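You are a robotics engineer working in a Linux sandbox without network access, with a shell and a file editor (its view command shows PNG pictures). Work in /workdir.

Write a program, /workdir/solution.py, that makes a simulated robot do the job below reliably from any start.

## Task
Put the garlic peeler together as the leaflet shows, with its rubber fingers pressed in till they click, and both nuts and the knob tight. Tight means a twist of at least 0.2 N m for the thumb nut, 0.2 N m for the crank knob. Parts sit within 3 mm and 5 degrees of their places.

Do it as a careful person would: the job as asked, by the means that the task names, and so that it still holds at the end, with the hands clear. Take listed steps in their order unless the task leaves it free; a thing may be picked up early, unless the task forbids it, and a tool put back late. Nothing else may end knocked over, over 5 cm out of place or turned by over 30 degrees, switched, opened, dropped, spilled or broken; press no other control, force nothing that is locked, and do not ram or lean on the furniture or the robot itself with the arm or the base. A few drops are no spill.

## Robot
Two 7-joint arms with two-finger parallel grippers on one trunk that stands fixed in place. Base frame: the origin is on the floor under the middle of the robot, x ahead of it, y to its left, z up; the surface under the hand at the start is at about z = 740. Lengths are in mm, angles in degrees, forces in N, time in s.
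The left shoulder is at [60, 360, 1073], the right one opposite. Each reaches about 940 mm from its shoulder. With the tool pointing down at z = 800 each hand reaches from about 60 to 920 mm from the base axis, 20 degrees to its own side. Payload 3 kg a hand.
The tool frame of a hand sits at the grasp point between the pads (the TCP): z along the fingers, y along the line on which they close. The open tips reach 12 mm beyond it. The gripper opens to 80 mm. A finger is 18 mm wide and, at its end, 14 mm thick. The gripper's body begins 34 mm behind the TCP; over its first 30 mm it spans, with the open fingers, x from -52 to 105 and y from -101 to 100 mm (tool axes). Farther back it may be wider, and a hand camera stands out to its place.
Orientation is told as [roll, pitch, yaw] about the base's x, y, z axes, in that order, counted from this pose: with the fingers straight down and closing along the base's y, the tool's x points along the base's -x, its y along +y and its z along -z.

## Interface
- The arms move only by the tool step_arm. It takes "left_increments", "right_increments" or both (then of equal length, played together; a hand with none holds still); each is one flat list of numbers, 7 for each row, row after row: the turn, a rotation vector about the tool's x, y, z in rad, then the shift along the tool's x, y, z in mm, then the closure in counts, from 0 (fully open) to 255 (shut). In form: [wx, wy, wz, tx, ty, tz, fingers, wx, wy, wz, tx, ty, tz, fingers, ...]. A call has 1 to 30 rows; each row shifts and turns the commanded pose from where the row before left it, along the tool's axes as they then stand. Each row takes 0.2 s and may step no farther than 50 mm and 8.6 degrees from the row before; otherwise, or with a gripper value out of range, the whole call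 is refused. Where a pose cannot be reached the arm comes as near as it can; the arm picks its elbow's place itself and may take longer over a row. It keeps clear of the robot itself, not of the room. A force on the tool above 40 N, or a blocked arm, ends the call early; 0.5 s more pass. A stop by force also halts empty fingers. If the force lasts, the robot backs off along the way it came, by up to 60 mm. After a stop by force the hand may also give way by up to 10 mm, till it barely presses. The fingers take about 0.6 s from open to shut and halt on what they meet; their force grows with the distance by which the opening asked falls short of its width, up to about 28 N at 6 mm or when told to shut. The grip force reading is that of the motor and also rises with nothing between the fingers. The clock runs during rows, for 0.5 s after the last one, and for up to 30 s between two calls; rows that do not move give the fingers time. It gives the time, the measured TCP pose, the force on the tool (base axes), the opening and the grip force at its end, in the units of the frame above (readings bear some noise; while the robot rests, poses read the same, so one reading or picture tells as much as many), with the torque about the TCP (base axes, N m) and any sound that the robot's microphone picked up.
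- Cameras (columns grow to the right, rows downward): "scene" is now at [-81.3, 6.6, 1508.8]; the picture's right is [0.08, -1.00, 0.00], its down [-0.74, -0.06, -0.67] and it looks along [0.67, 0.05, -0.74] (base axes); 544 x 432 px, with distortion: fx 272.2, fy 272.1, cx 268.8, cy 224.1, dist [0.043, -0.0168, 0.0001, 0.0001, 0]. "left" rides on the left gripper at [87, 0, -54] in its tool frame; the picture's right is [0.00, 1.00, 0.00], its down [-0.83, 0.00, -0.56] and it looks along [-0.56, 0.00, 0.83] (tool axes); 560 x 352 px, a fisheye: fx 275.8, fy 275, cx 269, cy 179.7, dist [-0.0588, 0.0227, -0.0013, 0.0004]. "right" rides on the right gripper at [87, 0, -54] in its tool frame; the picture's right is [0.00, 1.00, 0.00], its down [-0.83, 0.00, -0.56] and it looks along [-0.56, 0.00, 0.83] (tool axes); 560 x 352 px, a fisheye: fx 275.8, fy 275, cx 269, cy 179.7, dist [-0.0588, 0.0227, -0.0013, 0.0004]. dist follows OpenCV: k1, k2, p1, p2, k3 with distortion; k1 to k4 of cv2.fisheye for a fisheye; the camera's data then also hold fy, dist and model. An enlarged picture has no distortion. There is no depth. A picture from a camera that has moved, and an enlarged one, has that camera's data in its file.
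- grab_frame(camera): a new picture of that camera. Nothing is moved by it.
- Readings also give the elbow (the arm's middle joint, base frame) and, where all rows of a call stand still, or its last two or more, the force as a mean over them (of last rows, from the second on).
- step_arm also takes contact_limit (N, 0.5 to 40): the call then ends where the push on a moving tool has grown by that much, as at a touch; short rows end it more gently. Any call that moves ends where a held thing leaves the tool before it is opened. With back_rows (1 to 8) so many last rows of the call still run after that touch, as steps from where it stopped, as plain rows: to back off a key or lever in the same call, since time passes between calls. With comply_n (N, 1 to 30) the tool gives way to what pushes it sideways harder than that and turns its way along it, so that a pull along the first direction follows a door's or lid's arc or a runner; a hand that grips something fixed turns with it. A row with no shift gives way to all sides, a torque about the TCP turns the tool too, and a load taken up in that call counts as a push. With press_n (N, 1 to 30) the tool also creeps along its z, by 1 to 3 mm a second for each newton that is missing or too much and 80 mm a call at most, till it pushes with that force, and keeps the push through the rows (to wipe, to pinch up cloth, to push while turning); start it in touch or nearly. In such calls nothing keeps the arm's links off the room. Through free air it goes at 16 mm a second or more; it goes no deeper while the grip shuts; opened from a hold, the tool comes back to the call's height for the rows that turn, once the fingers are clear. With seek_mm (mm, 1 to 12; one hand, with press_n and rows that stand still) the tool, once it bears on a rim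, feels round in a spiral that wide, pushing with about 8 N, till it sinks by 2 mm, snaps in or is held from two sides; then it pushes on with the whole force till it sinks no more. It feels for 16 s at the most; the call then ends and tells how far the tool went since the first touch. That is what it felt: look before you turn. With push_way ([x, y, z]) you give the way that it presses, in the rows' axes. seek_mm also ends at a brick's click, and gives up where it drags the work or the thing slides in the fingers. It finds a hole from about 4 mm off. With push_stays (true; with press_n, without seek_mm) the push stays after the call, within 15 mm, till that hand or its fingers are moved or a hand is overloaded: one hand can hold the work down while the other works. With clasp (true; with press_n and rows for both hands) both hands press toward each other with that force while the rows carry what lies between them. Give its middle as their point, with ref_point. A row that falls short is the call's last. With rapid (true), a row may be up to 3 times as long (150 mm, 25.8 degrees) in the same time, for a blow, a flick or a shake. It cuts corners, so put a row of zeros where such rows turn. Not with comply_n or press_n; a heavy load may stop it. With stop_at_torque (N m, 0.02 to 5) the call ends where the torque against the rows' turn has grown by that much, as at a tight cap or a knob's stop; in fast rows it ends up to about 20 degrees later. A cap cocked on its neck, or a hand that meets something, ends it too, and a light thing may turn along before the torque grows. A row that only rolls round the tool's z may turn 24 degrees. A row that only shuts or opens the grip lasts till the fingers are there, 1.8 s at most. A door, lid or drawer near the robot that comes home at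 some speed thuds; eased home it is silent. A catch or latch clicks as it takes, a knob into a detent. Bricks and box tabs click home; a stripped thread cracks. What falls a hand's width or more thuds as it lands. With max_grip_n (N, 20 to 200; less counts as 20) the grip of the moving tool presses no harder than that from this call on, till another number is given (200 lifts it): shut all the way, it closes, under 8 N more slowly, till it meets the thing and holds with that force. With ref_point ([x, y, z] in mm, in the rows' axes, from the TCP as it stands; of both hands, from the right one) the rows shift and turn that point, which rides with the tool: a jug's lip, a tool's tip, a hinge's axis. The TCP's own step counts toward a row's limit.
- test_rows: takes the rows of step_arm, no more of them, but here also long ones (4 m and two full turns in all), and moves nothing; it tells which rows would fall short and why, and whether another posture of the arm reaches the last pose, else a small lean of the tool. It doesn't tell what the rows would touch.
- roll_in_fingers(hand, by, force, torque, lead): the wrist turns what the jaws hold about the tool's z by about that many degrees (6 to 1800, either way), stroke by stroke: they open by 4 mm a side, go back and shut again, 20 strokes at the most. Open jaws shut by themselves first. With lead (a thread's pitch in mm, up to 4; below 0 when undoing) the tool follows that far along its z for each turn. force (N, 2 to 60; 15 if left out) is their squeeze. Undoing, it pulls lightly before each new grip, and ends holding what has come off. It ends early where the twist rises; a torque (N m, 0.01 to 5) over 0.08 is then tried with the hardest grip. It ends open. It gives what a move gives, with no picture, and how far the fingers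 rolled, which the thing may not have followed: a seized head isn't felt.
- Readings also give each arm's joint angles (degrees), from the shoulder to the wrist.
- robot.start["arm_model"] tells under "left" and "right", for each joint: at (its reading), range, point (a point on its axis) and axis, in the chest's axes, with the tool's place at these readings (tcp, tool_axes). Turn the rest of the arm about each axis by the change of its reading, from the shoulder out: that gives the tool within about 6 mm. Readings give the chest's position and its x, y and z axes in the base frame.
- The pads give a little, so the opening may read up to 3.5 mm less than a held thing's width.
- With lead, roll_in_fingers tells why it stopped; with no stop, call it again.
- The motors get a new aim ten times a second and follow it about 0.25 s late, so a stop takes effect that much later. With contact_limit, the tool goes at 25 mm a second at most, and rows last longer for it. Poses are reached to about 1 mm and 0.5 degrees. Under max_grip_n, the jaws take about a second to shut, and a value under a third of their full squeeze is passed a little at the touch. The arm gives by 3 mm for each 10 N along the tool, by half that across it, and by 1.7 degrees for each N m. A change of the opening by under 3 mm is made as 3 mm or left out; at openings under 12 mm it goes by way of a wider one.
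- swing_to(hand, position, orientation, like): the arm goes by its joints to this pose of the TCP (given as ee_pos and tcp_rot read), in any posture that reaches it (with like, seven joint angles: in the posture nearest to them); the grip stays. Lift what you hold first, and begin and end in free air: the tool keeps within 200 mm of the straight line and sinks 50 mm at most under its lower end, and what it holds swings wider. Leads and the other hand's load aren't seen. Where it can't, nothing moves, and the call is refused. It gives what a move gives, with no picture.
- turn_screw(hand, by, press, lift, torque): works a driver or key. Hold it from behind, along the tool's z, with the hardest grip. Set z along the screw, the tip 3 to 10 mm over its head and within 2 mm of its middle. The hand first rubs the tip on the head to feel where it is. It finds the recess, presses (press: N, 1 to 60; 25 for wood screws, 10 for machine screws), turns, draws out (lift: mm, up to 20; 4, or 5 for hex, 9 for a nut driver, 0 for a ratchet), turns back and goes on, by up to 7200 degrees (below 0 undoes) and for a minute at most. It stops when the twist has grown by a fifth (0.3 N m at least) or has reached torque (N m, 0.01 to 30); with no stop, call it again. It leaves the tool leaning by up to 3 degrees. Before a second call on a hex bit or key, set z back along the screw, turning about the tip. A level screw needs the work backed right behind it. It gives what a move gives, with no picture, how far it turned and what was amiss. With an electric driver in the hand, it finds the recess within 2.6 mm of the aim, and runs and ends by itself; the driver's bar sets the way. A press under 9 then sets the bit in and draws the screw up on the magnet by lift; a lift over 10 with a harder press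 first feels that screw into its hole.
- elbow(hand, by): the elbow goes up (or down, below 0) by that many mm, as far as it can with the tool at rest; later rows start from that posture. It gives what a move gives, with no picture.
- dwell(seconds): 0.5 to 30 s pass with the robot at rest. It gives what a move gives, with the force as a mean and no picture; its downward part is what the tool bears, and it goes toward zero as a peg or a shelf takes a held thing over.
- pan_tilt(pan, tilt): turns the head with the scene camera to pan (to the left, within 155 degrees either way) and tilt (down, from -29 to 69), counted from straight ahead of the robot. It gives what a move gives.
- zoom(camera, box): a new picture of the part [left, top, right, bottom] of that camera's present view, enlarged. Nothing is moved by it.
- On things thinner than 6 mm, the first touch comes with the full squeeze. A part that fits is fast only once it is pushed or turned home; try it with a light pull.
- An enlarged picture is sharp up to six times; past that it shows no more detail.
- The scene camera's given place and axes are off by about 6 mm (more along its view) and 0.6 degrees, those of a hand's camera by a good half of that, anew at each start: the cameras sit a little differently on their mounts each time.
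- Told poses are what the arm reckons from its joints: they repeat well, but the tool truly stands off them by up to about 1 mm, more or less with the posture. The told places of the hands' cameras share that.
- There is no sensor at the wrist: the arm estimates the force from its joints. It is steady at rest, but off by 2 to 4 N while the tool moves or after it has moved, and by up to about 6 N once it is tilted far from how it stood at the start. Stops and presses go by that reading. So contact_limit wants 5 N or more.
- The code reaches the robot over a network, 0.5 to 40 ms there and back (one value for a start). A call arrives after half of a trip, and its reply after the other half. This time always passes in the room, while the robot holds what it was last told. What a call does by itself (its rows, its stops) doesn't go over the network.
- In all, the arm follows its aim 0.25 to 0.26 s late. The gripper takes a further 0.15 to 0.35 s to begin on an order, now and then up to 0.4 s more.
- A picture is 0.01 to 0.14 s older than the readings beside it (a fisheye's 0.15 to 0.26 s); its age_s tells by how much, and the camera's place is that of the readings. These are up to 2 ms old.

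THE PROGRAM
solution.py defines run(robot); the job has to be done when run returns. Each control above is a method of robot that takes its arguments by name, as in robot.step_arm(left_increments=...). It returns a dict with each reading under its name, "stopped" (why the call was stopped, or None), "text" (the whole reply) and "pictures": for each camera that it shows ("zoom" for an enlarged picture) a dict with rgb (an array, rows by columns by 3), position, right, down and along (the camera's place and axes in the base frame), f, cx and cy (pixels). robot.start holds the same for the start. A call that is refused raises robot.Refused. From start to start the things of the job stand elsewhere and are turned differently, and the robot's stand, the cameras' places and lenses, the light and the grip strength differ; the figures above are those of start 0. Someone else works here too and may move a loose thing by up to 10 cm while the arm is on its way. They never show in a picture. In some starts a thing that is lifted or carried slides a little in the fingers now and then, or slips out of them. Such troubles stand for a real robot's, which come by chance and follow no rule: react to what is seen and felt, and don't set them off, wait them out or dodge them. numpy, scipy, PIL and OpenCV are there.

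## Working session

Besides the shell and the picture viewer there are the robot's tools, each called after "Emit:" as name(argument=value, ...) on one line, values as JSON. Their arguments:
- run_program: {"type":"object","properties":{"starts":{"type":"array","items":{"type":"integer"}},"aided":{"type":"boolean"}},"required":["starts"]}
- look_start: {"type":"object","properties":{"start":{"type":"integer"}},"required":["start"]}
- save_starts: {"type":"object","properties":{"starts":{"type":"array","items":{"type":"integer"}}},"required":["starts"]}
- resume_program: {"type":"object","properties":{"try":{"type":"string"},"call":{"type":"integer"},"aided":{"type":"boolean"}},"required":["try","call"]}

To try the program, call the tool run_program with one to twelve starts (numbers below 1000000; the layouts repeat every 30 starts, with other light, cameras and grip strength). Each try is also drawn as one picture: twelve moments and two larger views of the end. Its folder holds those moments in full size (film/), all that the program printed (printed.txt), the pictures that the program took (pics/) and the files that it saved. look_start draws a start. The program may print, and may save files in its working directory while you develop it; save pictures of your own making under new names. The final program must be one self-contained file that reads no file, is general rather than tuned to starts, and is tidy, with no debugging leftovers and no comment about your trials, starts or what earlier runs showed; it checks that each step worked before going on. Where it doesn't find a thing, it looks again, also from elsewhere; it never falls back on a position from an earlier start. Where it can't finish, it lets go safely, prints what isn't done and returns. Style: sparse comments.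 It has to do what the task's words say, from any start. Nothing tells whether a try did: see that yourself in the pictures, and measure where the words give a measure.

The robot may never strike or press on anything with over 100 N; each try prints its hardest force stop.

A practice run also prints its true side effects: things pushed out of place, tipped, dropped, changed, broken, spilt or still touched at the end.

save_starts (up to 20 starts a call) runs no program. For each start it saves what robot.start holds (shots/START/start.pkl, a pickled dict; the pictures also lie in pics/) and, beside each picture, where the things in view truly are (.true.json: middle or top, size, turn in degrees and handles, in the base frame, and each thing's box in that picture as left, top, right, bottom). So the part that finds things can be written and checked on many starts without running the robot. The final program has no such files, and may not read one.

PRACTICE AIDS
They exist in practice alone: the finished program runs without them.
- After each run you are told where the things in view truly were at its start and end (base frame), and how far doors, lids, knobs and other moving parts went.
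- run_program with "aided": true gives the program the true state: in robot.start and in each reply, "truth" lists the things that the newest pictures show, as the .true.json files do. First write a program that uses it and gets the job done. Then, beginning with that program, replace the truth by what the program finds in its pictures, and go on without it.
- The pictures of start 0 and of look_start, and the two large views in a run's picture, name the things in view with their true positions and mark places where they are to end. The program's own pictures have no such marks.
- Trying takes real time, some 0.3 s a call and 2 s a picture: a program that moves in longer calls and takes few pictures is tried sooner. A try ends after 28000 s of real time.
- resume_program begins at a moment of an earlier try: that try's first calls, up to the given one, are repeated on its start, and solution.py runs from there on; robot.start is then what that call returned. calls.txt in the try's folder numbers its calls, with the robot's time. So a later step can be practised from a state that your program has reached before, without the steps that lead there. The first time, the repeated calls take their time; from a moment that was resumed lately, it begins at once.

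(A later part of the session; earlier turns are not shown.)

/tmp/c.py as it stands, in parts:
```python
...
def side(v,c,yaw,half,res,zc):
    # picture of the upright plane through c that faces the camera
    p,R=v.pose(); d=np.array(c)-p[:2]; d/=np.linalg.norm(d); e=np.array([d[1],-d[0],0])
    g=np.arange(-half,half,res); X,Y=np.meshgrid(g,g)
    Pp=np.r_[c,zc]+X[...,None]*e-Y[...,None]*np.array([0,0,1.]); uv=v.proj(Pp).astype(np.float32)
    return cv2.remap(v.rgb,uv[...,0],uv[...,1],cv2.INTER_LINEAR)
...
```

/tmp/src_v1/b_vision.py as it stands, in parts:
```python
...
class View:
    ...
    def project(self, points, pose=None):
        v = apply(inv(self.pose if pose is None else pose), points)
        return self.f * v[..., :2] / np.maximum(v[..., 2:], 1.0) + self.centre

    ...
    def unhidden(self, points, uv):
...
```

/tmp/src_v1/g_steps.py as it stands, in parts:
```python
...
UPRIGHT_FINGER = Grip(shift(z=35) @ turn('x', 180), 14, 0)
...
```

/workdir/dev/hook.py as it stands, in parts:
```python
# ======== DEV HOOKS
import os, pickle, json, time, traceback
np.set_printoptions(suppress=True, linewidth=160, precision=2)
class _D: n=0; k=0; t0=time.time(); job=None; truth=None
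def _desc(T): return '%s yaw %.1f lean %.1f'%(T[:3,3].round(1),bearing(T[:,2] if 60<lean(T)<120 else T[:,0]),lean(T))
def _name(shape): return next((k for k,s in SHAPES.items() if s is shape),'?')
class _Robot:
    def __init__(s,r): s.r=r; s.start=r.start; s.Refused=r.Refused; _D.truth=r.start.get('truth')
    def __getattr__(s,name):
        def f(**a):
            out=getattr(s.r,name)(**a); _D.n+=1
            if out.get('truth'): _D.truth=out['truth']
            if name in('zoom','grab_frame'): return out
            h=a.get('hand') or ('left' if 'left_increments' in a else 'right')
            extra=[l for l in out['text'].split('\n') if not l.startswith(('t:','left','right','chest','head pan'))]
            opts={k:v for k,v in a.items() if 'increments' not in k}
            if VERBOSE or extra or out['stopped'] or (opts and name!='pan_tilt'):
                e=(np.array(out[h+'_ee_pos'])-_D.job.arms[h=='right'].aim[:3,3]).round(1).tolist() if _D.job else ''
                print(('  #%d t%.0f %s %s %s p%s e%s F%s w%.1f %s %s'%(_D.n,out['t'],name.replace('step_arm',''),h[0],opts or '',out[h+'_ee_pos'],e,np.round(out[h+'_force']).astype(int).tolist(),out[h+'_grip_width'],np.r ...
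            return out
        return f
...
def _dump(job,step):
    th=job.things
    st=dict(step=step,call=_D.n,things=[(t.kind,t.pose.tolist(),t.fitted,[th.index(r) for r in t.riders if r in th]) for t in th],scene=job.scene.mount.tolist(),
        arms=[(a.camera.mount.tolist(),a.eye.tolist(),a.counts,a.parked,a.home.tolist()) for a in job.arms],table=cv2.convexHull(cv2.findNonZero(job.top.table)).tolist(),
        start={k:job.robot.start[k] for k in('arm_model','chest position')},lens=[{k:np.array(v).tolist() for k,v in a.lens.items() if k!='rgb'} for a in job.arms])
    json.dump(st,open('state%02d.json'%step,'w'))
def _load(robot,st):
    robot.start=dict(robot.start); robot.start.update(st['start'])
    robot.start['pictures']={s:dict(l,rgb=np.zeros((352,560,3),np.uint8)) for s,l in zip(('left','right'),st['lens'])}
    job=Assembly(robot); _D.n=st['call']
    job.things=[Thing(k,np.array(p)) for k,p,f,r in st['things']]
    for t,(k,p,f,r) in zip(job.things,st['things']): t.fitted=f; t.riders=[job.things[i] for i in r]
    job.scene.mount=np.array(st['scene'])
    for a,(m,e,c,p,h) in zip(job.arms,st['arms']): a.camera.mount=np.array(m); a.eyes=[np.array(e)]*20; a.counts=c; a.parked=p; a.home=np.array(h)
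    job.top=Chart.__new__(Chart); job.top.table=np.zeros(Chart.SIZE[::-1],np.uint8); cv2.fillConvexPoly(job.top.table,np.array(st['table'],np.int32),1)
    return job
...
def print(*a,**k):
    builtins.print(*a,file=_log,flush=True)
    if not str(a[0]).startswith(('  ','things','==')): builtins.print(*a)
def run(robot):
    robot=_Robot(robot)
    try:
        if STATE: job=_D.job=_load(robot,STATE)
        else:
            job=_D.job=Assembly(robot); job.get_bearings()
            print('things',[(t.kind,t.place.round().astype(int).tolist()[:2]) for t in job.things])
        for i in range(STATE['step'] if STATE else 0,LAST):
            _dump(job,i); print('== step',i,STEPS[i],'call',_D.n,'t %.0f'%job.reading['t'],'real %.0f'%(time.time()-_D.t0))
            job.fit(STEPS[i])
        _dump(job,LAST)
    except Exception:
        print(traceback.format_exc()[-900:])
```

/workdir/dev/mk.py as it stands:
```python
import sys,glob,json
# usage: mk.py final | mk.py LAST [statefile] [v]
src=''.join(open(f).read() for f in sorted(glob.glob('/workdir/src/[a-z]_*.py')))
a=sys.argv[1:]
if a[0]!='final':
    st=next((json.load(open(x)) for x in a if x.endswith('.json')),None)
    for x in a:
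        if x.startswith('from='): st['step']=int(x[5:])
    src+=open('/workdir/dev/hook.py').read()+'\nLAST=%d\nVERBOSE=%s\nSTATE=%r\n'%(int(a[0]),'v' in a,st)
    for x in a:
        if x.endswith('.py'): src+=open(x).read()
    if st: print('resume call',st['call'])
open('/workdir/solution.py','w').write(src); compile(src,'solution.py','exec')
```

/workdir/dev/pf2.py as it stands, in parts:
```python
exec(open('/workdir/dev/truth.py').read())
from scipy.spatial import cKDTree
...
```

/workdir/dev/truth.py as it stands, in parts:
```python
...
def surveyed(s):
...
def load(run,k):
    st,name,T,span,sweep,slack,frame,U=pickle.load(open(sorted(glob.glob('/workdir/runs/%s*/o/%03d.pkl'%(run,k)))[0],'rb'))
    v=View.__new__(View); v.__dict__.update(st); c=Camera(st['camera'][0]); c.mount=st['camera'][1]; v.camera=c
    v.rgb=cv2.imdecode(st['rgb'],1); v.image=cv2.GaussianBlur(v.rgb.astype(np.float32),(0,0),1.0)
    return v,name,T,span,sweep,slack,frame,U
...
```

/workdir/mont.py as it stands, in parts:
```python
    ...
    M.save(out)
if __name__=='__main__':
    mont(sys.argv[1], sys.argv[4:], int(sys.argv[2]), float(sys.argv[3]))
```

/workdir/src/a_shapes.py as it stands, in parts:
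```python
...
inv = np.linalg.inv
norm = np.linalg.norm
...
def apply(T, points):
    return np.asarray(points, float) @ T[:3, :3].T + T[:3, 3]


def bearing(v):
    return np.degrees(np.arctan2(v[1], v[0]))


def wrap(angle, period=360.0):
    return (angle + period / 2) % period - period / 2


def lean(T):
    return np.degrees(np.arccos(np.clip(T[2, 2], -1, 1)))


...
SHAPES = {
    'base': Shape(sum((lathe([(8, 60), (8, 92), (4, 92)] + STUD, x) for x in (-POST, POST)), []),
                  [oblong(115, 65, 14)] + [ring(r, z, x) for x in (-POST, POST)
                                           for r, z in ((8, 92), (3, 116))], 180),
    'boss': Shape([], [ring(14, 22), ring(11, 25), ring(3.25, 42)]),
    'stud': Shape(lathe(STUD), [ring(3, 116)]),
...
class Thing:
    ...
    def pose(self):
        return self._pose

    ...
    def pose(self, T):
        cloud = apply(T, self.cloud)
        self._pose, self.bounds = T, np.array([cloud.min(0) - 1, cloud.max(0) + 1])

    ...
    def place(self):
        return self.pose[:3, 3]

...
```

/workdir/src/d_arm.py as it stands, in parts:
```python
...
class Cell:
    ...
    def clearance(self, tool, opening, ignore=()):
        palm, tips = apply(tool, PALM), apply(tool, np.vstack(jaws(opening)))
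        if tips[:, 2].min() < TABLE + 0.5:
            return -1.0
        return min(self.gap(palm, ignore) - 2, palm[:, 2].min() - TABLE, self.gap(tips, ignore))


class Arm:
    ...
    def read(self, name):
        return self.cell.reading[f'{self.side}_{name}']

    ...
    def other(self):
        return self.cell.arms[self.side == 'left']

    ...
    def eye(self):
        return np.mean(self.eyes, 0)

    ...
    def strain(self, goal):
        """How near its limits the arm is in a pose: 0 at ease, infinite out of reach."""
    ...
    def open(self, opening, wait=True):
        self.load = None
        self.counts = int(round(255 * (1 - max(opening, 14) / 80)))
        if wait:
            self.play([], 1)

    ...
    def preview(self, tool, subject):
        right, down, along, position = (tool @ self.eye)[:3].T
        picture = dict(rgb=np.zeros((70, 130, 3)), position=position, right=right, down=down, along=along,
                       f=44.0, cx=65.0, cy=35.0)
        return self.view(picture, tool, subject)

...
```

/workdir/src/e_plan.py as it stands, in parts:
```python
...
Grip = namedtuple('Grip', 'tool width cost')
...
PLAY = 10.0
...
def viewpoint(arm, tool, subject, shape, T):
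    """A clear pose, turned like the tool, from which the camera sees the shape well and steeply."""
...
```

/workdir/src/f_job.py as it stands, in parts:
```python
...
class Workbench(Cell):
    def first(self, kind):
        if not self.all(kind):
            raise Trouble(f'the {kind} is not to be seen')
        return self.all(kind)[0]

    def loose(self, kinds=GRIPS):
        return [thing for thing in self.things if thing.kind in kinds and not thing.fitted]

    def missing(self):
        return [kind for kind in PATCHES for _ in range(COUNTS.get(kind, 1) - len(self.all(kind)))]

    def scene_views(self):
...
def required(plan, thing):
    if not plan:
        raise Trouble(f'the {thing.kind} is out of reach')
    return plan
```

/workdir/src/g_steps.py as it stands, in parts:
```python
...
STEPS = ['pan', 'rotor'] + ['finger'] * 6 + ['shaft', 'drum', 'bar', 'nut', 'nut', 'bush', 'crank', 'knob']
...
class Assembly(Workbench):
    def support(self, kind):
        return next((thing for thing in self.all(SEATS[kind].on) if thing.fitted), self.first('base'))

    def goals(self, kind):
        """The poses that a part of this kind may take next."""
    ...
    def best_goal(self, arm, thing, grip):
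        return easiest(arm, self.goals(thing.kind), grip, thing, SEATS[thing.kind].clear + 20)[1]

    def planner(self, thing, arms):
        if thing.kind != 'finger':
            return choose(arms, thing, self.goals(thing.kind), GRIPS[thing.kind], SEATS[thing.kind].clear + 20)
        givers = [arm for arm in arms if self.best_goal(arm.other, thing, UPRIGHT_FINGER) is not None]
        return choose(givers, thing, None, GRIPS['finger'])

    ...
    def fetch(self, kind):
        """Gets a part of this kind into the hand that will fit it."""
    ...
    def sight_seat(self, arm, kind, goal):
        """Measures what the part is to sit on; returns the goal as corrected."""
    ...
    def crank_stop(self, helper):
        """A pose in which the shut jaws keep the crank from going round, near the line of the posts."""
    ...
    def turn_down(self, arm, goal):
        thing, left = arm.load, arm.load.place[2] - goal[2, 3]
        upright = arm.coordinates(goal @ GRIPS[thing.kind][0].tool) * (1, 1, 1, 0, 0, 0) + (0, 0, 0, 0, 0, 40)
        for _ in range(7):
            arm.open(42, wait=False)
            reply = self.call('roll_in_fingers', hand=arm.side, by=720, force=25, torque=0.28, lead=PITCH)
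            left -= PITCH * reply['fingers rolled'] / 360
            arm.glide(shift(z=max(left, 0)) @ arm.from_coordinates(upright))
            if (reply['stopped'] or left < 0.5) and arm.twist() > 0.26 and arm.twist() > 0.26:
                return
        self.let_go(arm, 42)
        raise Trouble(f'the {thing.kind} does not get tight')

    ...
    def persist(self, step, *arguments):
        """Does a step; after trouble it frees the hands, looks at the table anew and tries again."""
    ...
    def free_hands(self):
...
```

```bash
cd /workdir; sed -i "s/reply\['fingers rolled'\]/reply.get('fingers rolled', 720)/; s/and arm.twist() > 0.26 and arm.twist() > 0.26:/and all(arm.twist() > 0.26 for _ in range(2)):/" src/g_steps.py
cat > dev/dry.py <<'EOF'
exec(open('/workdir/dev/truth.py').read())
def dry(s):
    job=surveyed(s); out=[]; t0=time.time()
    for t in job.things:
        t.riders=[r for r in job.things if (t.kind,r.kind) in (('bar','rails'),('block','shaft'))]
    def take(thing,planner):
        plan=required(planner(job.arms),thing); a=plan.arm
        try: viewpoint(a,plan.pose@plan.grip.tool,thing,thing.shape,thing.pose)
        except Trouble: out.append('NOVIEW')
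        a.load,a.hold,a.girth=thing,inv(plan.grip.tool),plan.grip.width; job.last=plan; job.p0=thing.place[:2].round().astype(int)
        job.reading[a.side+'_grip_width']=plan.grip.width
        return plan
    def put_down(arm,goal):
        out.append('MOVE(%s %s %s>%s %.1f)'%(arm.load.kind,arm.side[0],job.p0,goal[:2,3].round().astype(int),job.last.cost)); arm.load.pose=goal; arm.load=None
    def hand_over(g):
        t=g.other; t.load,g.load=g.load,None; t.hold=inv(UPRIGHT_FINGER.tool); t.girth=13; job.reading[t.side+'_grip_width']=13; return t
    def measure(arm,thing,tool,mark=None,offset=np.eye(4)):
        sh=SHAPES[mark or thing.kind]; T=thing.pose@offset; U=viewpoint(arm,tool,thing,sh,T)
        v=arm.preview(U,thing); P=apply(T,sh.points); seen=v.unhidden(P,v.project(P)).mean()
        if seen<0.7 or U[2,3]>990: out.append('{%s %.2f z%d}'%(mark or thing.kind,seen,U[2,3]))
    job.take,job.put_down,job.hand_over,job.measure=take,put_down,hand_over,measure
    for a in job.arms: a.parked=True
    for kind in STEPS:
        try:
            arm=job.fetch(kind); thing=arm.load
            goal=job.best_goal(arm,thing,Grip(inv(arm.hold),arm.girth,0))
            job.sight_seat(arm,kind,goal)
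            st=arm.strain(goal@inv(arm.hold))
            out.append('%s:%s%.1f'%(kind[:2],arm.side[0],job.last.cost)+('/%.1f'%st if st>0.6 else ''))
            if kind=='knob':
                S=job.crank_stop(arm.other); out.append('stop %.1f a%d'%(arm.other.strain(S),wrap(bearing(S[:3,3]-job.first('base').place)-bearing(job.first('base').pose[:,0])+19.6,180)))
            arm.load=None
        except Trouble as e:
            thing=job.loose([kind])[0] if job.loose([kind]) else None
            out.append('FAIL(%s %s)'%(e,thing and thing.place[:2].round())); goal=job.goals(kind)[0]
            for a in job.arms: a.load=None
        if thing: thing.pose=goal; thing.fitted=job.support(kind).fitted=True
    print(s,'%.0fs'%(time.time()-t0),job.missing() or '',' '.join(out),flush=True)
if __name__=='__main__':
    for s in map(int,sys.argv[1:]): dry(s)
EOF
(timeout 500 python dev/dry.py 0 1 2 3 4 5 6 7 8 9 > /tmp/d1.txt 2>&1 &) ; timeout 500 python dev/dry.py 10 11 12 13 14 15 16 17 18 19 > /tmp/d2.txt 2>&1; sleep 20; cat /tmp/d1.txt /tmp/d2.txt
```

```text
0 24s  pa:l0.4 ro:l0.5 fi:l0.4 fi:l0.5 fi:r0.6 MOVE(finger l [ 445 -166]>[460 -30] 4.0) {rotor 0.69 z858} fi:l0.3 MOVE(finger r [ 575 -149]>[460 -30] 4.6) {rotor 0.63 z858} fi:l0.3 MOVE(finger r [ 454 -344]>[500 -30] 1.1) {rotor 0.53 z858} fi:r0.3 {rotor 0.45 z895} sh:l0.2 {rotor 0.35 z908} dr:r1.8 ba:l1.6 nu:l1.0 nu:l3.1 {bearing 0.50 z921} bu:l2.2 cr:l1.0 kn:l0.6 stop 0.0 a0
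1 41s  pa:l0.7 ro:r0.3 fi:l0.3 fi:l0.3 fi:r0.5 MOVE(drum r [ 636 -169]>[ 660 -150] 0.2) {rotor 0.69 z858} fi:r0.4 MOVE(finger l [566 -35]>[466 -46] 6.9) {rotor 0.63 z858} fi:r1.6 MOVE(finger l [ 347 -241]>[494 -74] 1.6) {rotor 0.53 z859} fi:l1.5 {rotor 0.45 z895} sh:l0.2 MOVE(bar r [455 100]>[ 480 -180] 2.9) MOVE(bush l [682  50]>[420   0] 1.1) {rotor 0.37 z907} dr:r1.7 ba:l1.2 nu:r1.0 nu:r1.1 {bearing 0.50 z921} bu:r2.1 cr:l1.6 kn:l0.7 stop 0.0 a0
2 24s  pa:l0.5 ro:r0.3 fi:l0.3 fi:r0.4 fi:r0.4 {rotor 0.69 z859} fi:l1.0 MOVE(drum l [ 664 -178]>[ 690 -150] 0.3) MOVE(finger r [ 565 -247]>[466  74] 1.4) {rotor 0.61 z858} fi:r0.4 MOVE(finger r [ 667 -266]>[466 -44] 1.6) {rotor 0.51 z859} fi:l0.6 {rotor 0.45 z895} sh:l0.2 MOVE(bar r [555  62]>[510 240] 2.3) {rotor 0.32 z890} dr:l1.8 ba:l1.0 nu:r1.0 nu:l1.2 {bearing 0.50 z922} bu:l2.1 MOVE(crank l [510 418]>[477  60] 1.0) cr:l1.0 kn:r0.6 stop 0.0 a0
3 23s  pa:l0.5 ro:l0.9 fi:l0.3 fi:r0.5 fi:r0.8 fi:r0.9 {rotor 0.61 z859} fi:l0.9 MOVE(finger r [680  18]>[510 -10] 8.0) {rotor 0.51 z858} fi:r0.3 {rotor 0.45 z895} sh:l0.2 {rotor 0.36 z908} dr:r1.7 MOVE(bar r [451 157]>[570 -60] 2.8) ba:l1.0 nu:l1.7 nu:r1.0 {bearing 0.48 z913} bu:r2.1 cr:l0.9 kn:r0.6 stop 0.0 a0
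4 22s  pa:l0.5 ro:l0.4 fi:l0.2 fi:r0.2 fi:r0.3 {rotor 0.69 z858} fi:r0.3 MOVE(finger l [ 548 -187]>[436  14] 3.9) {rotor 0.63 z858} fi:r0.2 MOVE(finger r [ 659 -281]>[436 -14] 4.5) {rotor 0.53 z859} fi:l0.3 {rotor 0.45 z895} sh:l0.2 MOVE(bar l [581  66]>[570 210] 2.8) {rotor 0.36 z953} dr:l1.8 ba:l1.0 nu:l1.0 nu:l1.0 {bearing 0.48 z906} bu:r2.2 cr:l1.0 kn:l0.6 stop 0.0 a0
5 14s  pa:l0.4 ro:l0.4 fi:l0.3 fi:l0.3 fi:l0.5 {rotor 0.66 z875} fi:r0.5 {rotor 0.61 z859} fi:l1.9 MOVE(finger l [622 -50]>[466  44] 0.8) {rotor 0.52 z866} fi:r0.4 {rotor 0.45 z895} sh:l0.2 MOVE(bar l [555 123]>[ 600 -120] 0.9) {rotor 0.37 z924} dr:r1.8 ba:l1.1 nu:l1.0 nu:r1.0 {bearing 0.50 z921} bu:l2.1 cr:l1.1 kn:l0.9 stop 0.0 a0
6 24s  pa:l0.4 ro:r0.3 fi:l0.3 fi:l0.2 fi:r0.4 MOVE(finger l [ 541 -201]>[ 550 -120] 4.5) fi:l0.4 MOVE(finger l [ 415 -209]>[464  44] 0.9) {rotor 0.63 z858} fi:r0.4 MOVE(finger r [ 542 -265]>[464  44] 3.1) {rotor 0.51 z858} fi:r0.4 {rotor 0.45 z895} sh:l0.2 {rotor 0.35 z907} dr:r1.8 FAIL(the bar is out of reach [550.  43.]) nu:l1.0 nu:l1.1 {bearing 0.50 z921} bu:l2.1 cr:l1.0 kn:l0.6 stop 0.0 a0
7 28s  pa:l0.5 ro:r0.3 fi:l0.2 fi:r0.3 fi:r0.4 MOVE(drum r [ 620 -235]>[510 210] 0.2) {rotor 0.69 z858} fi:l0.5 MOVE(finger r [ 515 -344]>[450 -80] 5.6) {rotor 0.63 z858} fi:l1.9 MOVE(finger r [ 504 -181]>[480 -40] 3.8) {rotor 0.53 z858} fi:r1.5 {rotor 0.43 z894} sh:r0.3 {rotor 0.37 z908} dr:l1.7 ba:l2.7 nu:r1.0 nu:l1.0 {bearing 0.50 z921} bu:l2.1 cr:l1.3 kn:l0.5 stop 0.0 a0
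8 23s  pa:l0.4 ro:l0.5 fi:l0.4 fi:l0.6 MOVE(finger l [ 455 -106]>[510  10] 4.0) fi:l0.5 {rotor 0.67 z875} fi:r0.5 {rotor 0.64 z851} fi:r0.6 MOVE(finger r [ 571 -134]>[460   0] 4.2) {rotor 0.53 z858} fi:l0.6 {rotor 0.45 z895} sh:l0.2 MOVE(bar l [576  93]>[510 270] 2.5) {rotor 0.40 z891} dr:r1.8 ba:l1.0 nu:l1.0 nu:r1.0 {bearing 0.50 z921} bu:l2.4 cr:l1.3 kn:l0.5 stop 0.0 a0
9 31s  pa:l0.5 ro:r1.1 fi:l0.3 fi:r0.3 fi:r1.3 MOVE(finger r [494 -56]>[466 -16] 2.6) fi:r0.6 MOVE(finger l [ 454 -173]>[490   0] 4.4) {rotor 0.61 z859} fi:l0.6 MOVE(finger l [ 313 -161]>[490   0] 2.2) {rotor 0.53 z859} fi:l0.6 {rotor 0.45 z895} sh:l0.2 MOVE(bar l [465 150]>[ 480 -120] 3.2) {rotor 0.40 z891} dr:l1.7 ba:r1.6 nu:l1.0 nu:r1.0 {bearing 0.50 z922} bu:l2.1 cr:l1.2 kn:r0.6 stop 0.0 a0
10 25s  pa:l0.4 ro:l0.8 fi:l0.3 fi:r0.4 fi:r0.5/0.7 fi:l0.5 MOVE(finger l [ 391 -162]>[540 -10] 1.5) {rotor 0.63 z858} fi:r0.3 MOVE(finger r [483 -72]>[540 -10] 3.4) {rotor 0.51 z858} fi:r0.3 {rotor 0.45 z895} sh:l0.2 MOVE(bar r [509 146]>[ 570 -150] 2.3) {rotor 0.41 z902} dr:r1.7 ba:l1.0 nu:l1.0 nu:r1.0 {bearing 0.48 z913} bu:r2.2 cr:l1.0 kn:l0.7 stop 0.0 a0
11 27s  pa:l0.4 ro:r0.8 fi:r0.3 fi:r0.5 fi:r1.0 MOVE(finger l [ 433 -214]>[ 480 -110] 6.0) fi:l0.4 MOVE(finger l [ 336 -133]>[ 480 -110] 1.3) {rotor 0.61 z859} fi:l0.4 MOVE(finger l [ 444 -255]>[ 510 -110] 1.7) {rotor 0.53 z859} fi:l1.2 {rotor 0.45 z895} sh:l0.2 {rotor 0.35 z908} dr:r1.7 ba:l2.7 nu:l1.0 nu:r1.0 {bearing 0.50 z921} bu:r2.1 cr:l1.2 kn:r0.6 stop 0.0 a0
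12 23s  pa:l0.4 ro:r0.3 fi:l0.3 fi:r0.3 fi:r1.0 {rotor 0.69 z859} fi:l2.0 MOVE(finger r [ 502 -331]>[ 494 -136] 2.0) {rotor 0.61 z858} fi:r0.6 MOVE(shaft l [ 387 -295]>[ 480 -150] 0.2) MOVE(finger l [ 446 -326]>[404 -44] 2.1) {rotor 0.51 z859} fi:l0.5 {rotor 0.45 z894} sh:r0.2 {rotor 0.36 z907} dr:r1.7 ba:l3.5 nu:r1.0 nu:r1.0 {bearing 0.50 z922} bu:l2.1 cr:l1.5 kn:l0.6 stop 0.0 a0
13 18s  pa:r0.4 ro:r0.3 fi:r0.3 fi:l0.4 fi:r1.3 {rotor 0.69 z858} fi:r0.3 {rotor 0.63 z858} fi:r0.4 MOVE(finger l [ 355 -303]>[450 -80] 1.2) {rotor 0.53 z858} fi:l0.5 {rotor 0.45 z895} sh:l0.2 {rotor 0.40 z904} dr:l1.7 ba:r1.0 nu:r1.0 nu:l1.1 {bearing 0.50 z921} bu:r2.1 cr:l1.4 kn:l0.6 stop 0.0 a0
14 23s  pa:l0.5 ro:r0.3 fi:r0.2 fi:r0.3 fi:l0.4 MOVE(finger r [ 621 -369]>[436 -16] 2.0) fi:r0.2 MOVE(finger l [ 484 -120]>[480 -20] 1.0) {rotor 0.63 z859} fi:l0.6 MOVE(finger l [ 420 -325]>[470 -30] 0.6) {rotor 0.53 z858} fi:r0.3 {rotor 0.44 z895} sh:r0.3 MOVE(bar l [538 -45]>[600 120] 2.5) {rotor 0.36 z907} dr:r1.8 ba:r1.4 nu:r1.2 nu:l1.0 {bearing 0.50 z921} bu:r2.1 cr:l0.9 kn:l0.5 stop 0.0 a0
15 21s  pa:l0.4 ro:l0.4 fi:l0.5 fi:l0.7 fi:r0.3 fi:r0.3/0.7 MOVE(finger r [ 622 -133]>[496  16] 3.2) {rotor 0.63 z859} fi:l0.3 MOVE(finger l [ 517 -276]>[494  44] 3.4) {rotor 0.53 z858} fi:r0.3 {rotor 0.44 z895} sh:l0.2 MOVE(bar l [591 102]>[600 300] 2.5) {rotor 0.37 z907} dr:r1.7 ba:l1.0 nu:r1.0 nu:l3.3 {bearing 0.50 z922} bu:l2.1 cr:l0.9 kn:l0.6 stop 0.0 a0
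16 44s  pa:l0.4 ro:l0.6 fi:r0.3 fi:l0.3 fi:r0.6 MOVE(finger r [612 -34]>[480 -10] 3.7) fi:r0.5 MOVE(finger l [535 -20]>[480 -10] 5.2) {rotor 0.63 z858} fi:r0.5 MOVE(finger l [318 -96]>[480 -10] 3.3) {rotor 0.51 z858} fi:r0.5 {rotor 0.45 z895} sh:l0.2 MOVE(bar r [464 147]>[600 -30] 4.2) {rotor 0.40 z891} dr:l1.7 ba:l1.6 nu:l1.2 nu:r1.0 {bearing 0.50 z921} bu:r2.1 cr:l1.4 kn:r0.7 stop 0.0 a0
17 32s  pa:l0.4 ro:l0.5 fi:l0.2 MOVE(finger l [726  22]>[560   0] 1.3) fi:l0.6 fi:r1.2 MOVE(finger l [496  88]>[464  46] 1.5) {rotor 0.69 z858} fi:l0.4 MOVE(finger l [510 -53]>[540 -10] 1.2) {rotor 0.61 z858} fi:r0.3 MOVE(finger l [ 496 -125]>[540 -10] 4.6) {rotor 0.53 z858} fi:r0.3 {rotor 0.45 z895} sh:l0.2 MOVE(bar l [522 156]>[480 270] 4.8) {rotor 0.40 z903} dr:l1.8 ba:r1.4 nu:r1.0 nu:l1.3 {bearing 0.48 z913} bu:r2.2 cr:l1.5 kn:l0.6 stop 0.0 a0
18 20s  pa:l0.4 ro:r0.3 fi:l0.8 fi:r2.0 fi:l0.8 MOVE(finger r [ 584 -381]>[436  16] 2.8) fi:l0.3 MOVE(finger l [ 397 -198]>[450  10] 0.9) {rotor 0.63 z858} fi:r0.3 {rotor 0.53 z858} fi:l0.4 {rotor 0.44 z895} sh:r0.5 {rotor 0.39 z962} dr:r1.7 ba:r3.6 nu:l1.0 nu:l1.9/0.9 {bearing 0.50 z921} bu:l2.4 cr:l1.1 MOVE(knob l [ 361 -392]>[450 -60] 1.3) kn:r0.6 stop 0.0 a0
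19 21s  pa:l0.4 ro:r0.3 fi:r0.4 fi:l0.5 fi:l0.9 {rotor 0.69 z858} fi:r1.8 MOVE(finger l [ 485 -137]>[496 -76] 2.4) {rotor 0.63 z858} fi:r0.3 MOVE(finger l [ 323 -235]>[ 460 -120] 4.4) {rotor 0.53 z858} fi:l0.3 {rotor 0.45 z895} sh:l0.2 {rotor 0.41 z903} dr:r1.7 ba:l1.9 nu:l1.0 nu:r1.0 bu:l3.3 cr:l1.3 kn:r0.5 stop 0.0 a0
```

```bash
cd /workdir; python - <<'EOF'
p='dev/hook.py'; s=open(p).read()
s=s.replace("import os, pickle, json, time, traceback\n","import os, pickle, json, time, traceback\nfrom scipy.spatial.transform import Rotation\n")
s=s.replace("            if out.get('truth'): _D.truth=out['truth']\n","            if out.get('truth'): _truth(out['truth'])\n            if name=='roll_in_fingers' and not _D.keys: _D.keys=1; print('  keys',[k for k in out if 'left' not in k and 'right' not in k])\n")
s=s.replace("job=None; truth=None","job=None; truth=None; keys=0; known={}; sv=0")
s=s.replace("class _Robot:","""def _truth(tr):
    for t in (tr if isinstance(tr,list) else tr.get('things',[])):
        p=np.array(t.get('middle') or t.get('top') or (0,0,0),float); n=t.get('name'); old=_D.known.setdefault(n,[])
        held=[a.load for a in _D.job.arms if a.load] if _D.job else []
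        if not any(norm(p-q)<3 for q in old) and not any(norm(h.place-p)<70 for h in held):
            if _D.n>12: print('  TRUTH',{k:v for k,v in t.items() if k not in('box','handles')})
            old.append(p)
class _Robot:""")
s=s.replace("things=[(t.kind,t.pose.tolist(),t.fitted,[th.index(r) for r in t.riders if r in th]) for t in th]","things=[(t.kind,t.pose.tolist(),t.fitted,[th.index(r) for r in t.riders if r in th]) for t in th],seen=[t.seen for t in th]")
s=s.replace("    job.scene.mount=np.array(st['scene'])","    for t,v in zip(job.things,st.get('seen',[])): t.seen=v\n    job.scene.mount=np.array(st['scene'])")
i=s.index("def run(robot):")
s=s[:i]+'''def _wrap(cls,name,say):
    f=getattr(cls,name)
    def g(self,*a,**k):
        r=f(self,*a,**k); m=say(self,r,*a)
        if m: print('  >',m)
        return r
    setattr(cls,name,g)
def _left(arm,goal): return 'left %s tilt %.1f F%s'%(((arm.pose@arm.hold)[:3,3]-goal[:3,3]).round(1),lean(arm.pose@arm.hold@inv(goal)),arm.read('force'))
_wrap(Workbench,'lower',lambda s,r,arm,goal,c:'lower '+_left(arm,goal))
_wrap(Assembly,'press_home',lambda s,r,arm,goal:'pressed %s snap %s '%(r,s.snapped)+_left(arm,goal))
_wrap(Arm,'twist',lambda s,r:'twist %.2f'%r)
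_wrap(Workbench,'grasp',lambda s,r,arm,th,grip,rise:'grasp %s %s w%.1f/%.1f cost %.1f gap %.1f'%(th.kind,th.origin[:3,3].round(),arm.width,grip.width,grip.cost,s.clearance(th.origin@grip.tool,grip.width+PLAY,[th])))
_wrap(Workbench,'put_down',lambda s,r,arm,goal:'put down at %s'%goal[:3,3].round())
_wrap(Workbench,'look_around',lambda s,r:'things %s missing %s'%([(t.kind,t.place.round().astype(int).tolist()[:2]) for t in s.things if not t.fitted],s.missing()))
_sv=Workbench.scene_views
def _scene_views(self):
    vs=_sv(self); _D.sv+=1
    pickle.dump(dict(views=[dict(rgb=cv2.imencode('.png',v.rgb)[1],told=v.told,f=v.f,centre=v.centre) for v in vs],mount=self.scene.mount,things=[(t.kind,t.pose,t.fitted) for t in self.things]),open('survey%02d.pkl'%_D.sv,'wb'))
    return vs
Workbench.scene_views=_scene_views
def _traced(f):
    def g(*a):
        try: return f(*a)
        except Exception as e:
            print('  !!',repr(e),' < '.join('%s:%d'%(x.name,x.lineno) for x in traceback.extract_tb(e.__traceback__)[:0:-1])); raise
    return g
def run(robot):
    robot=_Robot(robot)
    try:
        if STATE: job=_D.job=_load(robot,STATE)
        else:
            job=_D.job=Assembly(robot); job.persist(_traced(job.get_bearings))
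        for i in range(STATE['step'] if STATE else 0,LAST):
            _dump(job,i); _D.step=i; print('== step',i,STEPS[i],'call',_D.n,'t %.0f'%job.reading['t'],'real %.0f'%(time.time()-_D.t0))
            if i in globals().get('SURVEYS',()): job.scene_views()
            job.persist(_traced(job.fit),STEPS[i])
        _dump(job,LAST); job.free_hands(); print('all done, real %.0f'%(time.time()-_D.t0))
    except Exception:
        print('step',getattr(_D,'step',-1),traceback.format_exc()[-500:])
'''
open(p,'w').write(s)
EOF
python -c "
import json; print(json.dumps(json.load(open('shots/0/pics/000_scene.true.json')))[:700])"; ls shots/0/pics; echo "SURVEYS=(1,8,10,13)" > /tmp/sv.py; python dev/mk.py 16 /tmp/sv.py
```

```text
{"time_s": 0.0, "things": [{"name": "peeler base", "centre": [712.0, 97.0, 798.0], "size": [230.0, 130.0, 116.0], "yaw": -83.0, "tilt": 0, "foot_top_z": [740.0, 856.0], "box": [236, 182, 296, 217]}, {"name": "skin pan", "centre": [811.0, 340.0, 751.0], "size": [154.0, 154.0, 22.0], "yaw": -99.0, "tilt": 0, "foot_top_z": [740.0, 762.0], "box": [192, 172, 229, 197]}, {"name": "peeler rotor", "centre": [472.0, 275.0, 757.0], "size": [122.0, 122.0, 35.0], "yaw": -104.0, "tilt": 0, "foot_top_z": [740.0, 775.0], "box": [189, 235, 225, 265]}, {"name": "drive shaft", "centre": [490.0, -247.0, 790.0], "size": [14.0, 14.0, 88.0], "yaw": -90.0, "tilt": 0, "foot_top_z": [746.0, 833.0], "box": [358, 239,
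000_left.json
000_left.png
000_left.true.json
000_right.json
000_right.png
000_right.true.json
000_scene.json
000_scene.png
000_scene.true.json
```

```bash
cd /workdir; sed -i "s/t.get('middle') or t.get('top') or (0,0,0)/t.get('centre') or t.get('top') or (0,0,0)/; s/if k not in('box','handles')/if k not in('box','handles','size')/" dev/hook.py; python dev/mk.py 16 /tmp/sv.py
```

```text
(no output)
```

Emit:
run_program(starts=[0,3,5,13], aided=true)

```text
start 0: the program ran to its end; ended at 40 s after 22 calls; force stops 0; side effects: none; picture: runs/025_start0/film.png
truly, at the start (base frame, mm): peeler base middle [712.0, 97.0, 798.0], turned -83.0 degrees; skin pan middle [811.0, 340.0, 751.0], turned -99.0 degrees; peeler rotor middle [472.0, 275.0, 757.0], turned -104.0 degrees; drive shaft middle [490.0, -247.0, 790.0], turned -90.0 degrees; peeling drum middle [667.0, -199.0, 776.0], turned -91.0 degrees; bearing bar middle [579.0, 18.0, 757.0], turned -83.0 degrees; brass bush middle [433.0, 160.0, 749.0], turned 70.0 degrees; peeler crank middle [467.0, 447.0, 764.0], turned -112.0 degrees; rubber finger middle [439.0, -323.0, 747.0], turned 146.0 degrees; rubber finger middle [436.0, -175.0, 747.0], turned -114.0 degrees; rubber finger middle [417.0, -119.0, 747.0], turned -59.0 degrees; rubber finger middle [430.0, 75.0, 747.0], turned 100.0 degrees; rubber finger middle [468.0, -51.0, 747.0], turned -46.0 degrees; rubber finger middle [559.0, -151.0, 747.0], turned -143.0 degrees; thumb nut middle [413.0, -39.0, 748.0], turned 113.0 degrees; thumb nut middle [709.0, -78.0, 748.0], turned 127.0 degrees
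truly, at the end (base frame, mm): peeler base middle [712.0, 97.0, 798.0], turned -83.0 degrees; skin pan middle [811.0, 340.0, 751.0], turned -99.0 degrees; peeler rotor middle [472.0, 275.0, 757.0], turned -104.0 degrees; drive shaft middle [490.0, -247.0, 790.0], turned -90.0 degrees; peeling drum middle [667.0, -199.0, 776.0], turned -91.0 degrees; bearing bar middle [579.0, 18.0, 757.0], turned -83.0 degrees; brass bush middle [433.0, 160.0, 749.0], turned 70.0 degrees; peeler crank middle [467.0, 447.0, 764.0], turned -112.0 degrees; rubber finger middle [439.0, -323.0, 747.0], turned 146.0 degrees; rubber finger middle [436.0, -175.0, 747.0], turned -114.0 degrees; rubber finger middle [417.0, -119.0, 747.0], turned -59.0 degrees; rubber finger middle [430.0, 75.0, 747.0], turned 100.0 degrees; rubber finger middle [468.0, -51.0, 747.0], turned -46.0 degrees; rubber finger middle [559.0, -151.0, 747.0], turned -143.0 degrees; thumb nut middle [413.0, -39.0, 748.0], turned 113.0 degrees; thumb nut middle [709.0, -78.0, 748.0], turned 127.0 degrees
step -1 ^^^^^^^
  File "solution.py", line 1224, in measure
    return self.spot(arm, thing, max(12, shape.radius / 4), sweep, shape, offset)
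           ~~~~~~~~~^^^^^^^^^^^^^^^^^^^^^^^^^^^^^^^^^^^^^^^^^^^^^^^^^^^^^^^^^^^^^
  File "solution.py", line 1206, in spot
    tries = [T] + [nudge(frame, (0, 0, 0, 0, 0, 180)) @ T] * (lying and not thing.seen)
                  ~~~~~~~~~~~~~~~~~~~~~~~~~~~~~~~~~~~~~~~~~^~~~~~~~~~~~~~~~~~~~~~~~~~~~
TypeError: can't multiply sequence by non-int of type 'numpy.bool'

start 3: the program ran to its end; ended at 36 s after 19 calls; force stops 0; side effects: none; picture: runs/025_start3/film.png
truly, at the start (base frame, mm): peeler base middle [604.0, 160.0, 798.0], turned -108.0 degrees; skin pan middle [570.0, 385.0, 751.0], turned -90.0 degrees; peeler rotor middle [404.0, 390.0, 757.0], turned -81.0 degrees; drive shaft middle [390.0, -147.0, 790.0], turned -90.0 degrees; peeling drum middle [613.0, -144.0, 776.0], turned -143.0 degrees; bearing bar middle [446.0, 160.0, 757.0], turned -84.0 degrees; brass bush middle [301.0, 320.0, 749.0], turned 124.0 degrees; peeler crank middle [654.0, 526.0, 764.0], turned 7.0 degrees; rubber finger middle [476.0, -69.0, 747.0], turned -59.0 degrees; rubber finger middle [323.0, -86.0, 747.0], turned -61.0 degrees; rubber finger middle [673.0, 0.0, 747.0], turned -92.0 degrees; rubber finger middle [366.0, 200.0, 747.0], turned -44.0 degrees; rubber finger middle [477.0, -138.0, 747.0], turned -30.0 degrees; rubber finger middle [306.0, 39.0, 747.0], turned 105.0 degrees; thumb nut middle [302.0, 219.0, 748.0], turned 142.0 degrees; thumb nut middle [371.0, 259.0, 748.0], turned 110.0 degrees
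truly, at the end (base frame, mm): peeler base middle [604.0, 160.0, 798.0], turned -108.0 degrees; skin pan middle [570.0, 385.0, 751.0], turned -90.0 degrees; peeler rotor middle [404.0, 390.0, 757.0], turned -81.0 degrees; drive shaft middle [390.0, -147.0, 790.0], turned -90.0 degrees; peeling drum middle [613.0, -144.0, 776.0], turned -143.0 degrees; bearing bar middle [446.0, 160.0, 757.0], turned -84.0 degrees; brass bush middle [301.0, 320.0, 749.0], turned 124.0 degrees; peeler crank middle [654.0, 526.0, 764.0], turned 7.0 degrees; rubber finger middle [476.0, -69.0, 747.0], turned -59.0 degrees; rubber finger middle [323.0, -86.0, 747.0], turned -61.0 degrees; rubber finger middle [673.0, 0.0, 747.0], turned -92.0 degrees; rubber finger middle [366.0, 200.0, 747.0], turned -44.0 degrees; rubber finger middle [477.0, -138.0, 747.0], turned -30.0 degrees; rubber finger middle [306.0, 39.0, 747.0], turned 105.0 degrees; thumb nut middle [302.0, 219.0, 748.0], turned 142.0 degrees; thumb nut middle [371.0, 259.0, 748.0], turned 110.0 degrees
step -1 ^^^^^^^
  File "solution.py", line 1224, in measure
    return self.spot(arm, thing, max(12, shape.radius / 4), sweep, shape, offset)
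           ~~~~~~~~~^^^^^^^^^^^^^^^^^^^^^^^^^^^^^^^^^^^^^^^^^^^^^^^^^^^^^^^^^^^^^
  File "solution.py", line 1206, in spot
    tries = [T] + [nudge(frame, (0, 0, 0, 0, 0, 180)) @ T] * (lying and not thing.seen)
                  ~~~~~~~~~~~~~~~~~~~~~~~~~~~~~~~~~~~~~~~~~^~~~~~~~~~~~~~~~~~~~~~~~~~~~
TypeError: can't multiply sequence by non-int of type 'numpy.bool'

start 5: the program ran to its end; ended at 38 s after 21 calls; force stops 0; side effects: none; picture: runs/025_start5/film.png
truly, at the start (base frame, mm): peeler base middle [701.0, 109.0, 798.0], turned -96.0 degrees; skin pan middle [683.0, 394.0, 751.0], turned 131.0 degrees; peeler rotor middle [489.0, 340.0, 757.0], turned -97.0 degrees; drive shaft middle [490.0, -197.0, 790.0], turned -90.0 degrees; peeling drum middle [770.0, -119.0, 776.0], turned -6.0 degrees; bearing bar middle [548.0, 114.0, 757.0], turned -91.0 degrees; brass bush middle [490.0, 102.0, 749.0], turned -79.0 degrees; peeler crank middle [467.0, 493.0, 764.0], turned 63.0 degrees; rubber finger middle [556.0, -231.0, 747.0], turned 17.0 degrees; rubber finger middle [608.0, -41.0, 747.0], turned 104.0 degrees; rubber finger middle [414.0, -120.0, 747.0], turned 24.0 degrees; rubber finger middle [387.0, 79.0, 747.0], turned 99.0 degrees; rubber finger middle [473.0, -284.0, 747.0], turned 93.0 degrees; rubber finger middle [454.0, 59.0, 747.0], turned 173.0 degrees; thumb nut middle [652.0, -223.0, 748.0], turned 0.0 degrees; thumb nut middle [427.0, -3.0, 748.0], turned -161.0 degrees
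truly, at the end (base frame, mm): peeler base middle [701.0, 109.0, 798.0], turned -96.0 degrees; skin pan middle [683.0, 394.0, 751.0], turned 131.0 degrees; peeler rotor middle [489.0, 340.0, 757.0], turned -97.0 degrees; drive shaft middle [490.0, -197.0, 790.0], turned -90.0 degrees; peeling drum middle [770.0, -119.0, 776.0], turned -6.0 degrees; bearing bar middle [548.0, 114.0, 757.0], turned -91.0 degrees; brass bush middle [490.0, 102.0, 749.0], turned -79.0 degrees; peeler crank middle [467.0, 493.0, 764.0], turned 63.0 degrees; rubber finger middle [556.0, -231.0, 747.0], turned 17.0 degrees; rubber finger middle [608.0, -41.0, 747.0], turned 104.0 degrees; rubber finger middle [414.0, -120.0, 747.0], turned 24.0 degrees; rubber finger middle [387.0, 79.0, 747.0], turned 99.0 degrees; rubber finger middle [473.0, -284.0, 747.0], turned 93.0 degrees; rubber finger middle [454.0, 59.0, 747.0], turned 173.0 degrees; thumb nut middle [652.0, -223.0, 748.0], turned 0.0 degrees; thumb nut middle [427.0, -3.0, 748.0], turned -161.0 degrees
step -1 ^^^^^^^
  File "solution.py", line 1224, in measure
    return self.spot(arm, thing, max(12, shape.radius / 4), sweep, shape, offset)
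           ~~~~~~~~~^^^^^^^^^^^^^^^^^^^^^^^^^^^^^^^^^^^^^^^^^^^^^^^^^^^^^^^^^^^^^
  File "solution.py", line 1206, in spot
    tries = [T] + [nudge(frame, (0, 0, 0, 0, 0, 180)) @ T] * (lying and not thing.seen)
                  ~~~~~~~~~~~~~~~~~~~~~~~~~~~~~~~~~~~~~~~~~^~~~~~~~~~~~~~~~~~~~~~~~~~~~
TypeError: can't multiply sequence by non-int of type 'numpy.bool'

start 13: the program ran to its end; ended at 178 s after 139 calls; force stops 0; side effects: none; picture: runs/025_start13/film.png
truly, at the start (base frame, mm): peeler base middle [577.0, 38.0, 798.0], turned -93.0 degrees; skin pan middle [548.0, 337.0, 751.0], turned -84.0 degrees; peeler rotor middle [342.0, 298.0, 757.0], turned -82.0 degrees; drive shaft middle [382.0, -241.0, 790.0], turned -86.0 degrees; peeling drum middle [552.0, -179.0, 776.0], turned 91.0 degrees; bearing bar middle [389.0, 57.0, 757.0], turned -92.0 degrees; brass bush middle [320.0, 89.0, 749.0], turned 11.0 degrees; peeler crank middle [412.0, 469.0, 764.0], turned 19.0 degrees; rubber finger middle [276.0, 24.0, 747.0], turned 120.0 degrees; rubber finger middle [275.0, -94.0, 747.0], turned 153.0 degrees; rubber finger middle [266.0, -279.0, 747.0], turned 167.0 degrees; rubber finger middle [241.0, -29.0, 747.0], turned 107.0 degrees; rubber finger middle [371.0, -321.0, 747.0], turned -46.0 degrees; rubber finger middle [282.0, -59.0, 747.0], turned 167.0 degrees; thumb nut middle [591.0, 220.0, 748.0], turned 100.0 degrees; thumb nut middle [294.0, 158.0, 748.0], turned -175.0 degrees
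truly, at the end (base frame, mm): peeler base middle [577.0, 38.0, 798.0], turned -93.0 degrees; skin pan middle [548.0, 337.0, 751.0], turned -84.0 degrees; peeler rotor middle [342.0, 298.0, 757.0], turned -82.0 degrees; drive shaft middle [382.0, -241.0, 790.0], turned -86.0 degrees; peeling drum middle [552.0, -179.0, 776.0], turned 91.0 degrees; bearing bar middle [389.0, 57.0, 757.0], turned -92.0 degrees; brass bush middle [320.0, 89.0, 749.0], turned 11.0 degrees; peeler crank middle [412.0, 469.0, 764.0], turned 19.0 degrees; rubber finger middle [276.0, 24.0, 747.0], turned 120.0 degrees; rubber finger middle [275.0, -94.0, 747.0], turned 153.0 degrees; rubber finger middle [266.0, -279.0, 747.0], turned 167.0 degrees; rubber finger middle [241.0, -29.0, 747.0], turned 107.0 degrees; rubber finger middle [371.0, -321.0, 747.0], turned -46.0 degrees; rubber finger middle [282.0, -59.0, 747.0], turned 167.0 degrees; thumb nut middle [591.0, 220.0, 748.0], turned 100.0 degrees; thumb nut middle [294.0, 158.0, 748.0], turned -175.0 degrees
Trouble: the left camera could not be checked
Trouble: the left camera could not be checked
Trouble: the left camera could not be checked
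Trouble: the left camera could not be checked
Trouble: the left camera could not be checked
Trouble: the left camera could not be checked
Trouble: the left camera could not be checked
step -1 Traceback (most recent call last):
  File "solution.py", line 1733, in run
    job=_D.job=Assembly(robot); job.persist(_traced(job.get_bearings))
                                ~~~~~~~~~~~^^^^^^^^^^^^^^^^^^^^^^^^^^^
  File "solution.py", line 1600, in persist
    raise Trouble('giving up')
<run_path>.Trouble: giving up
```

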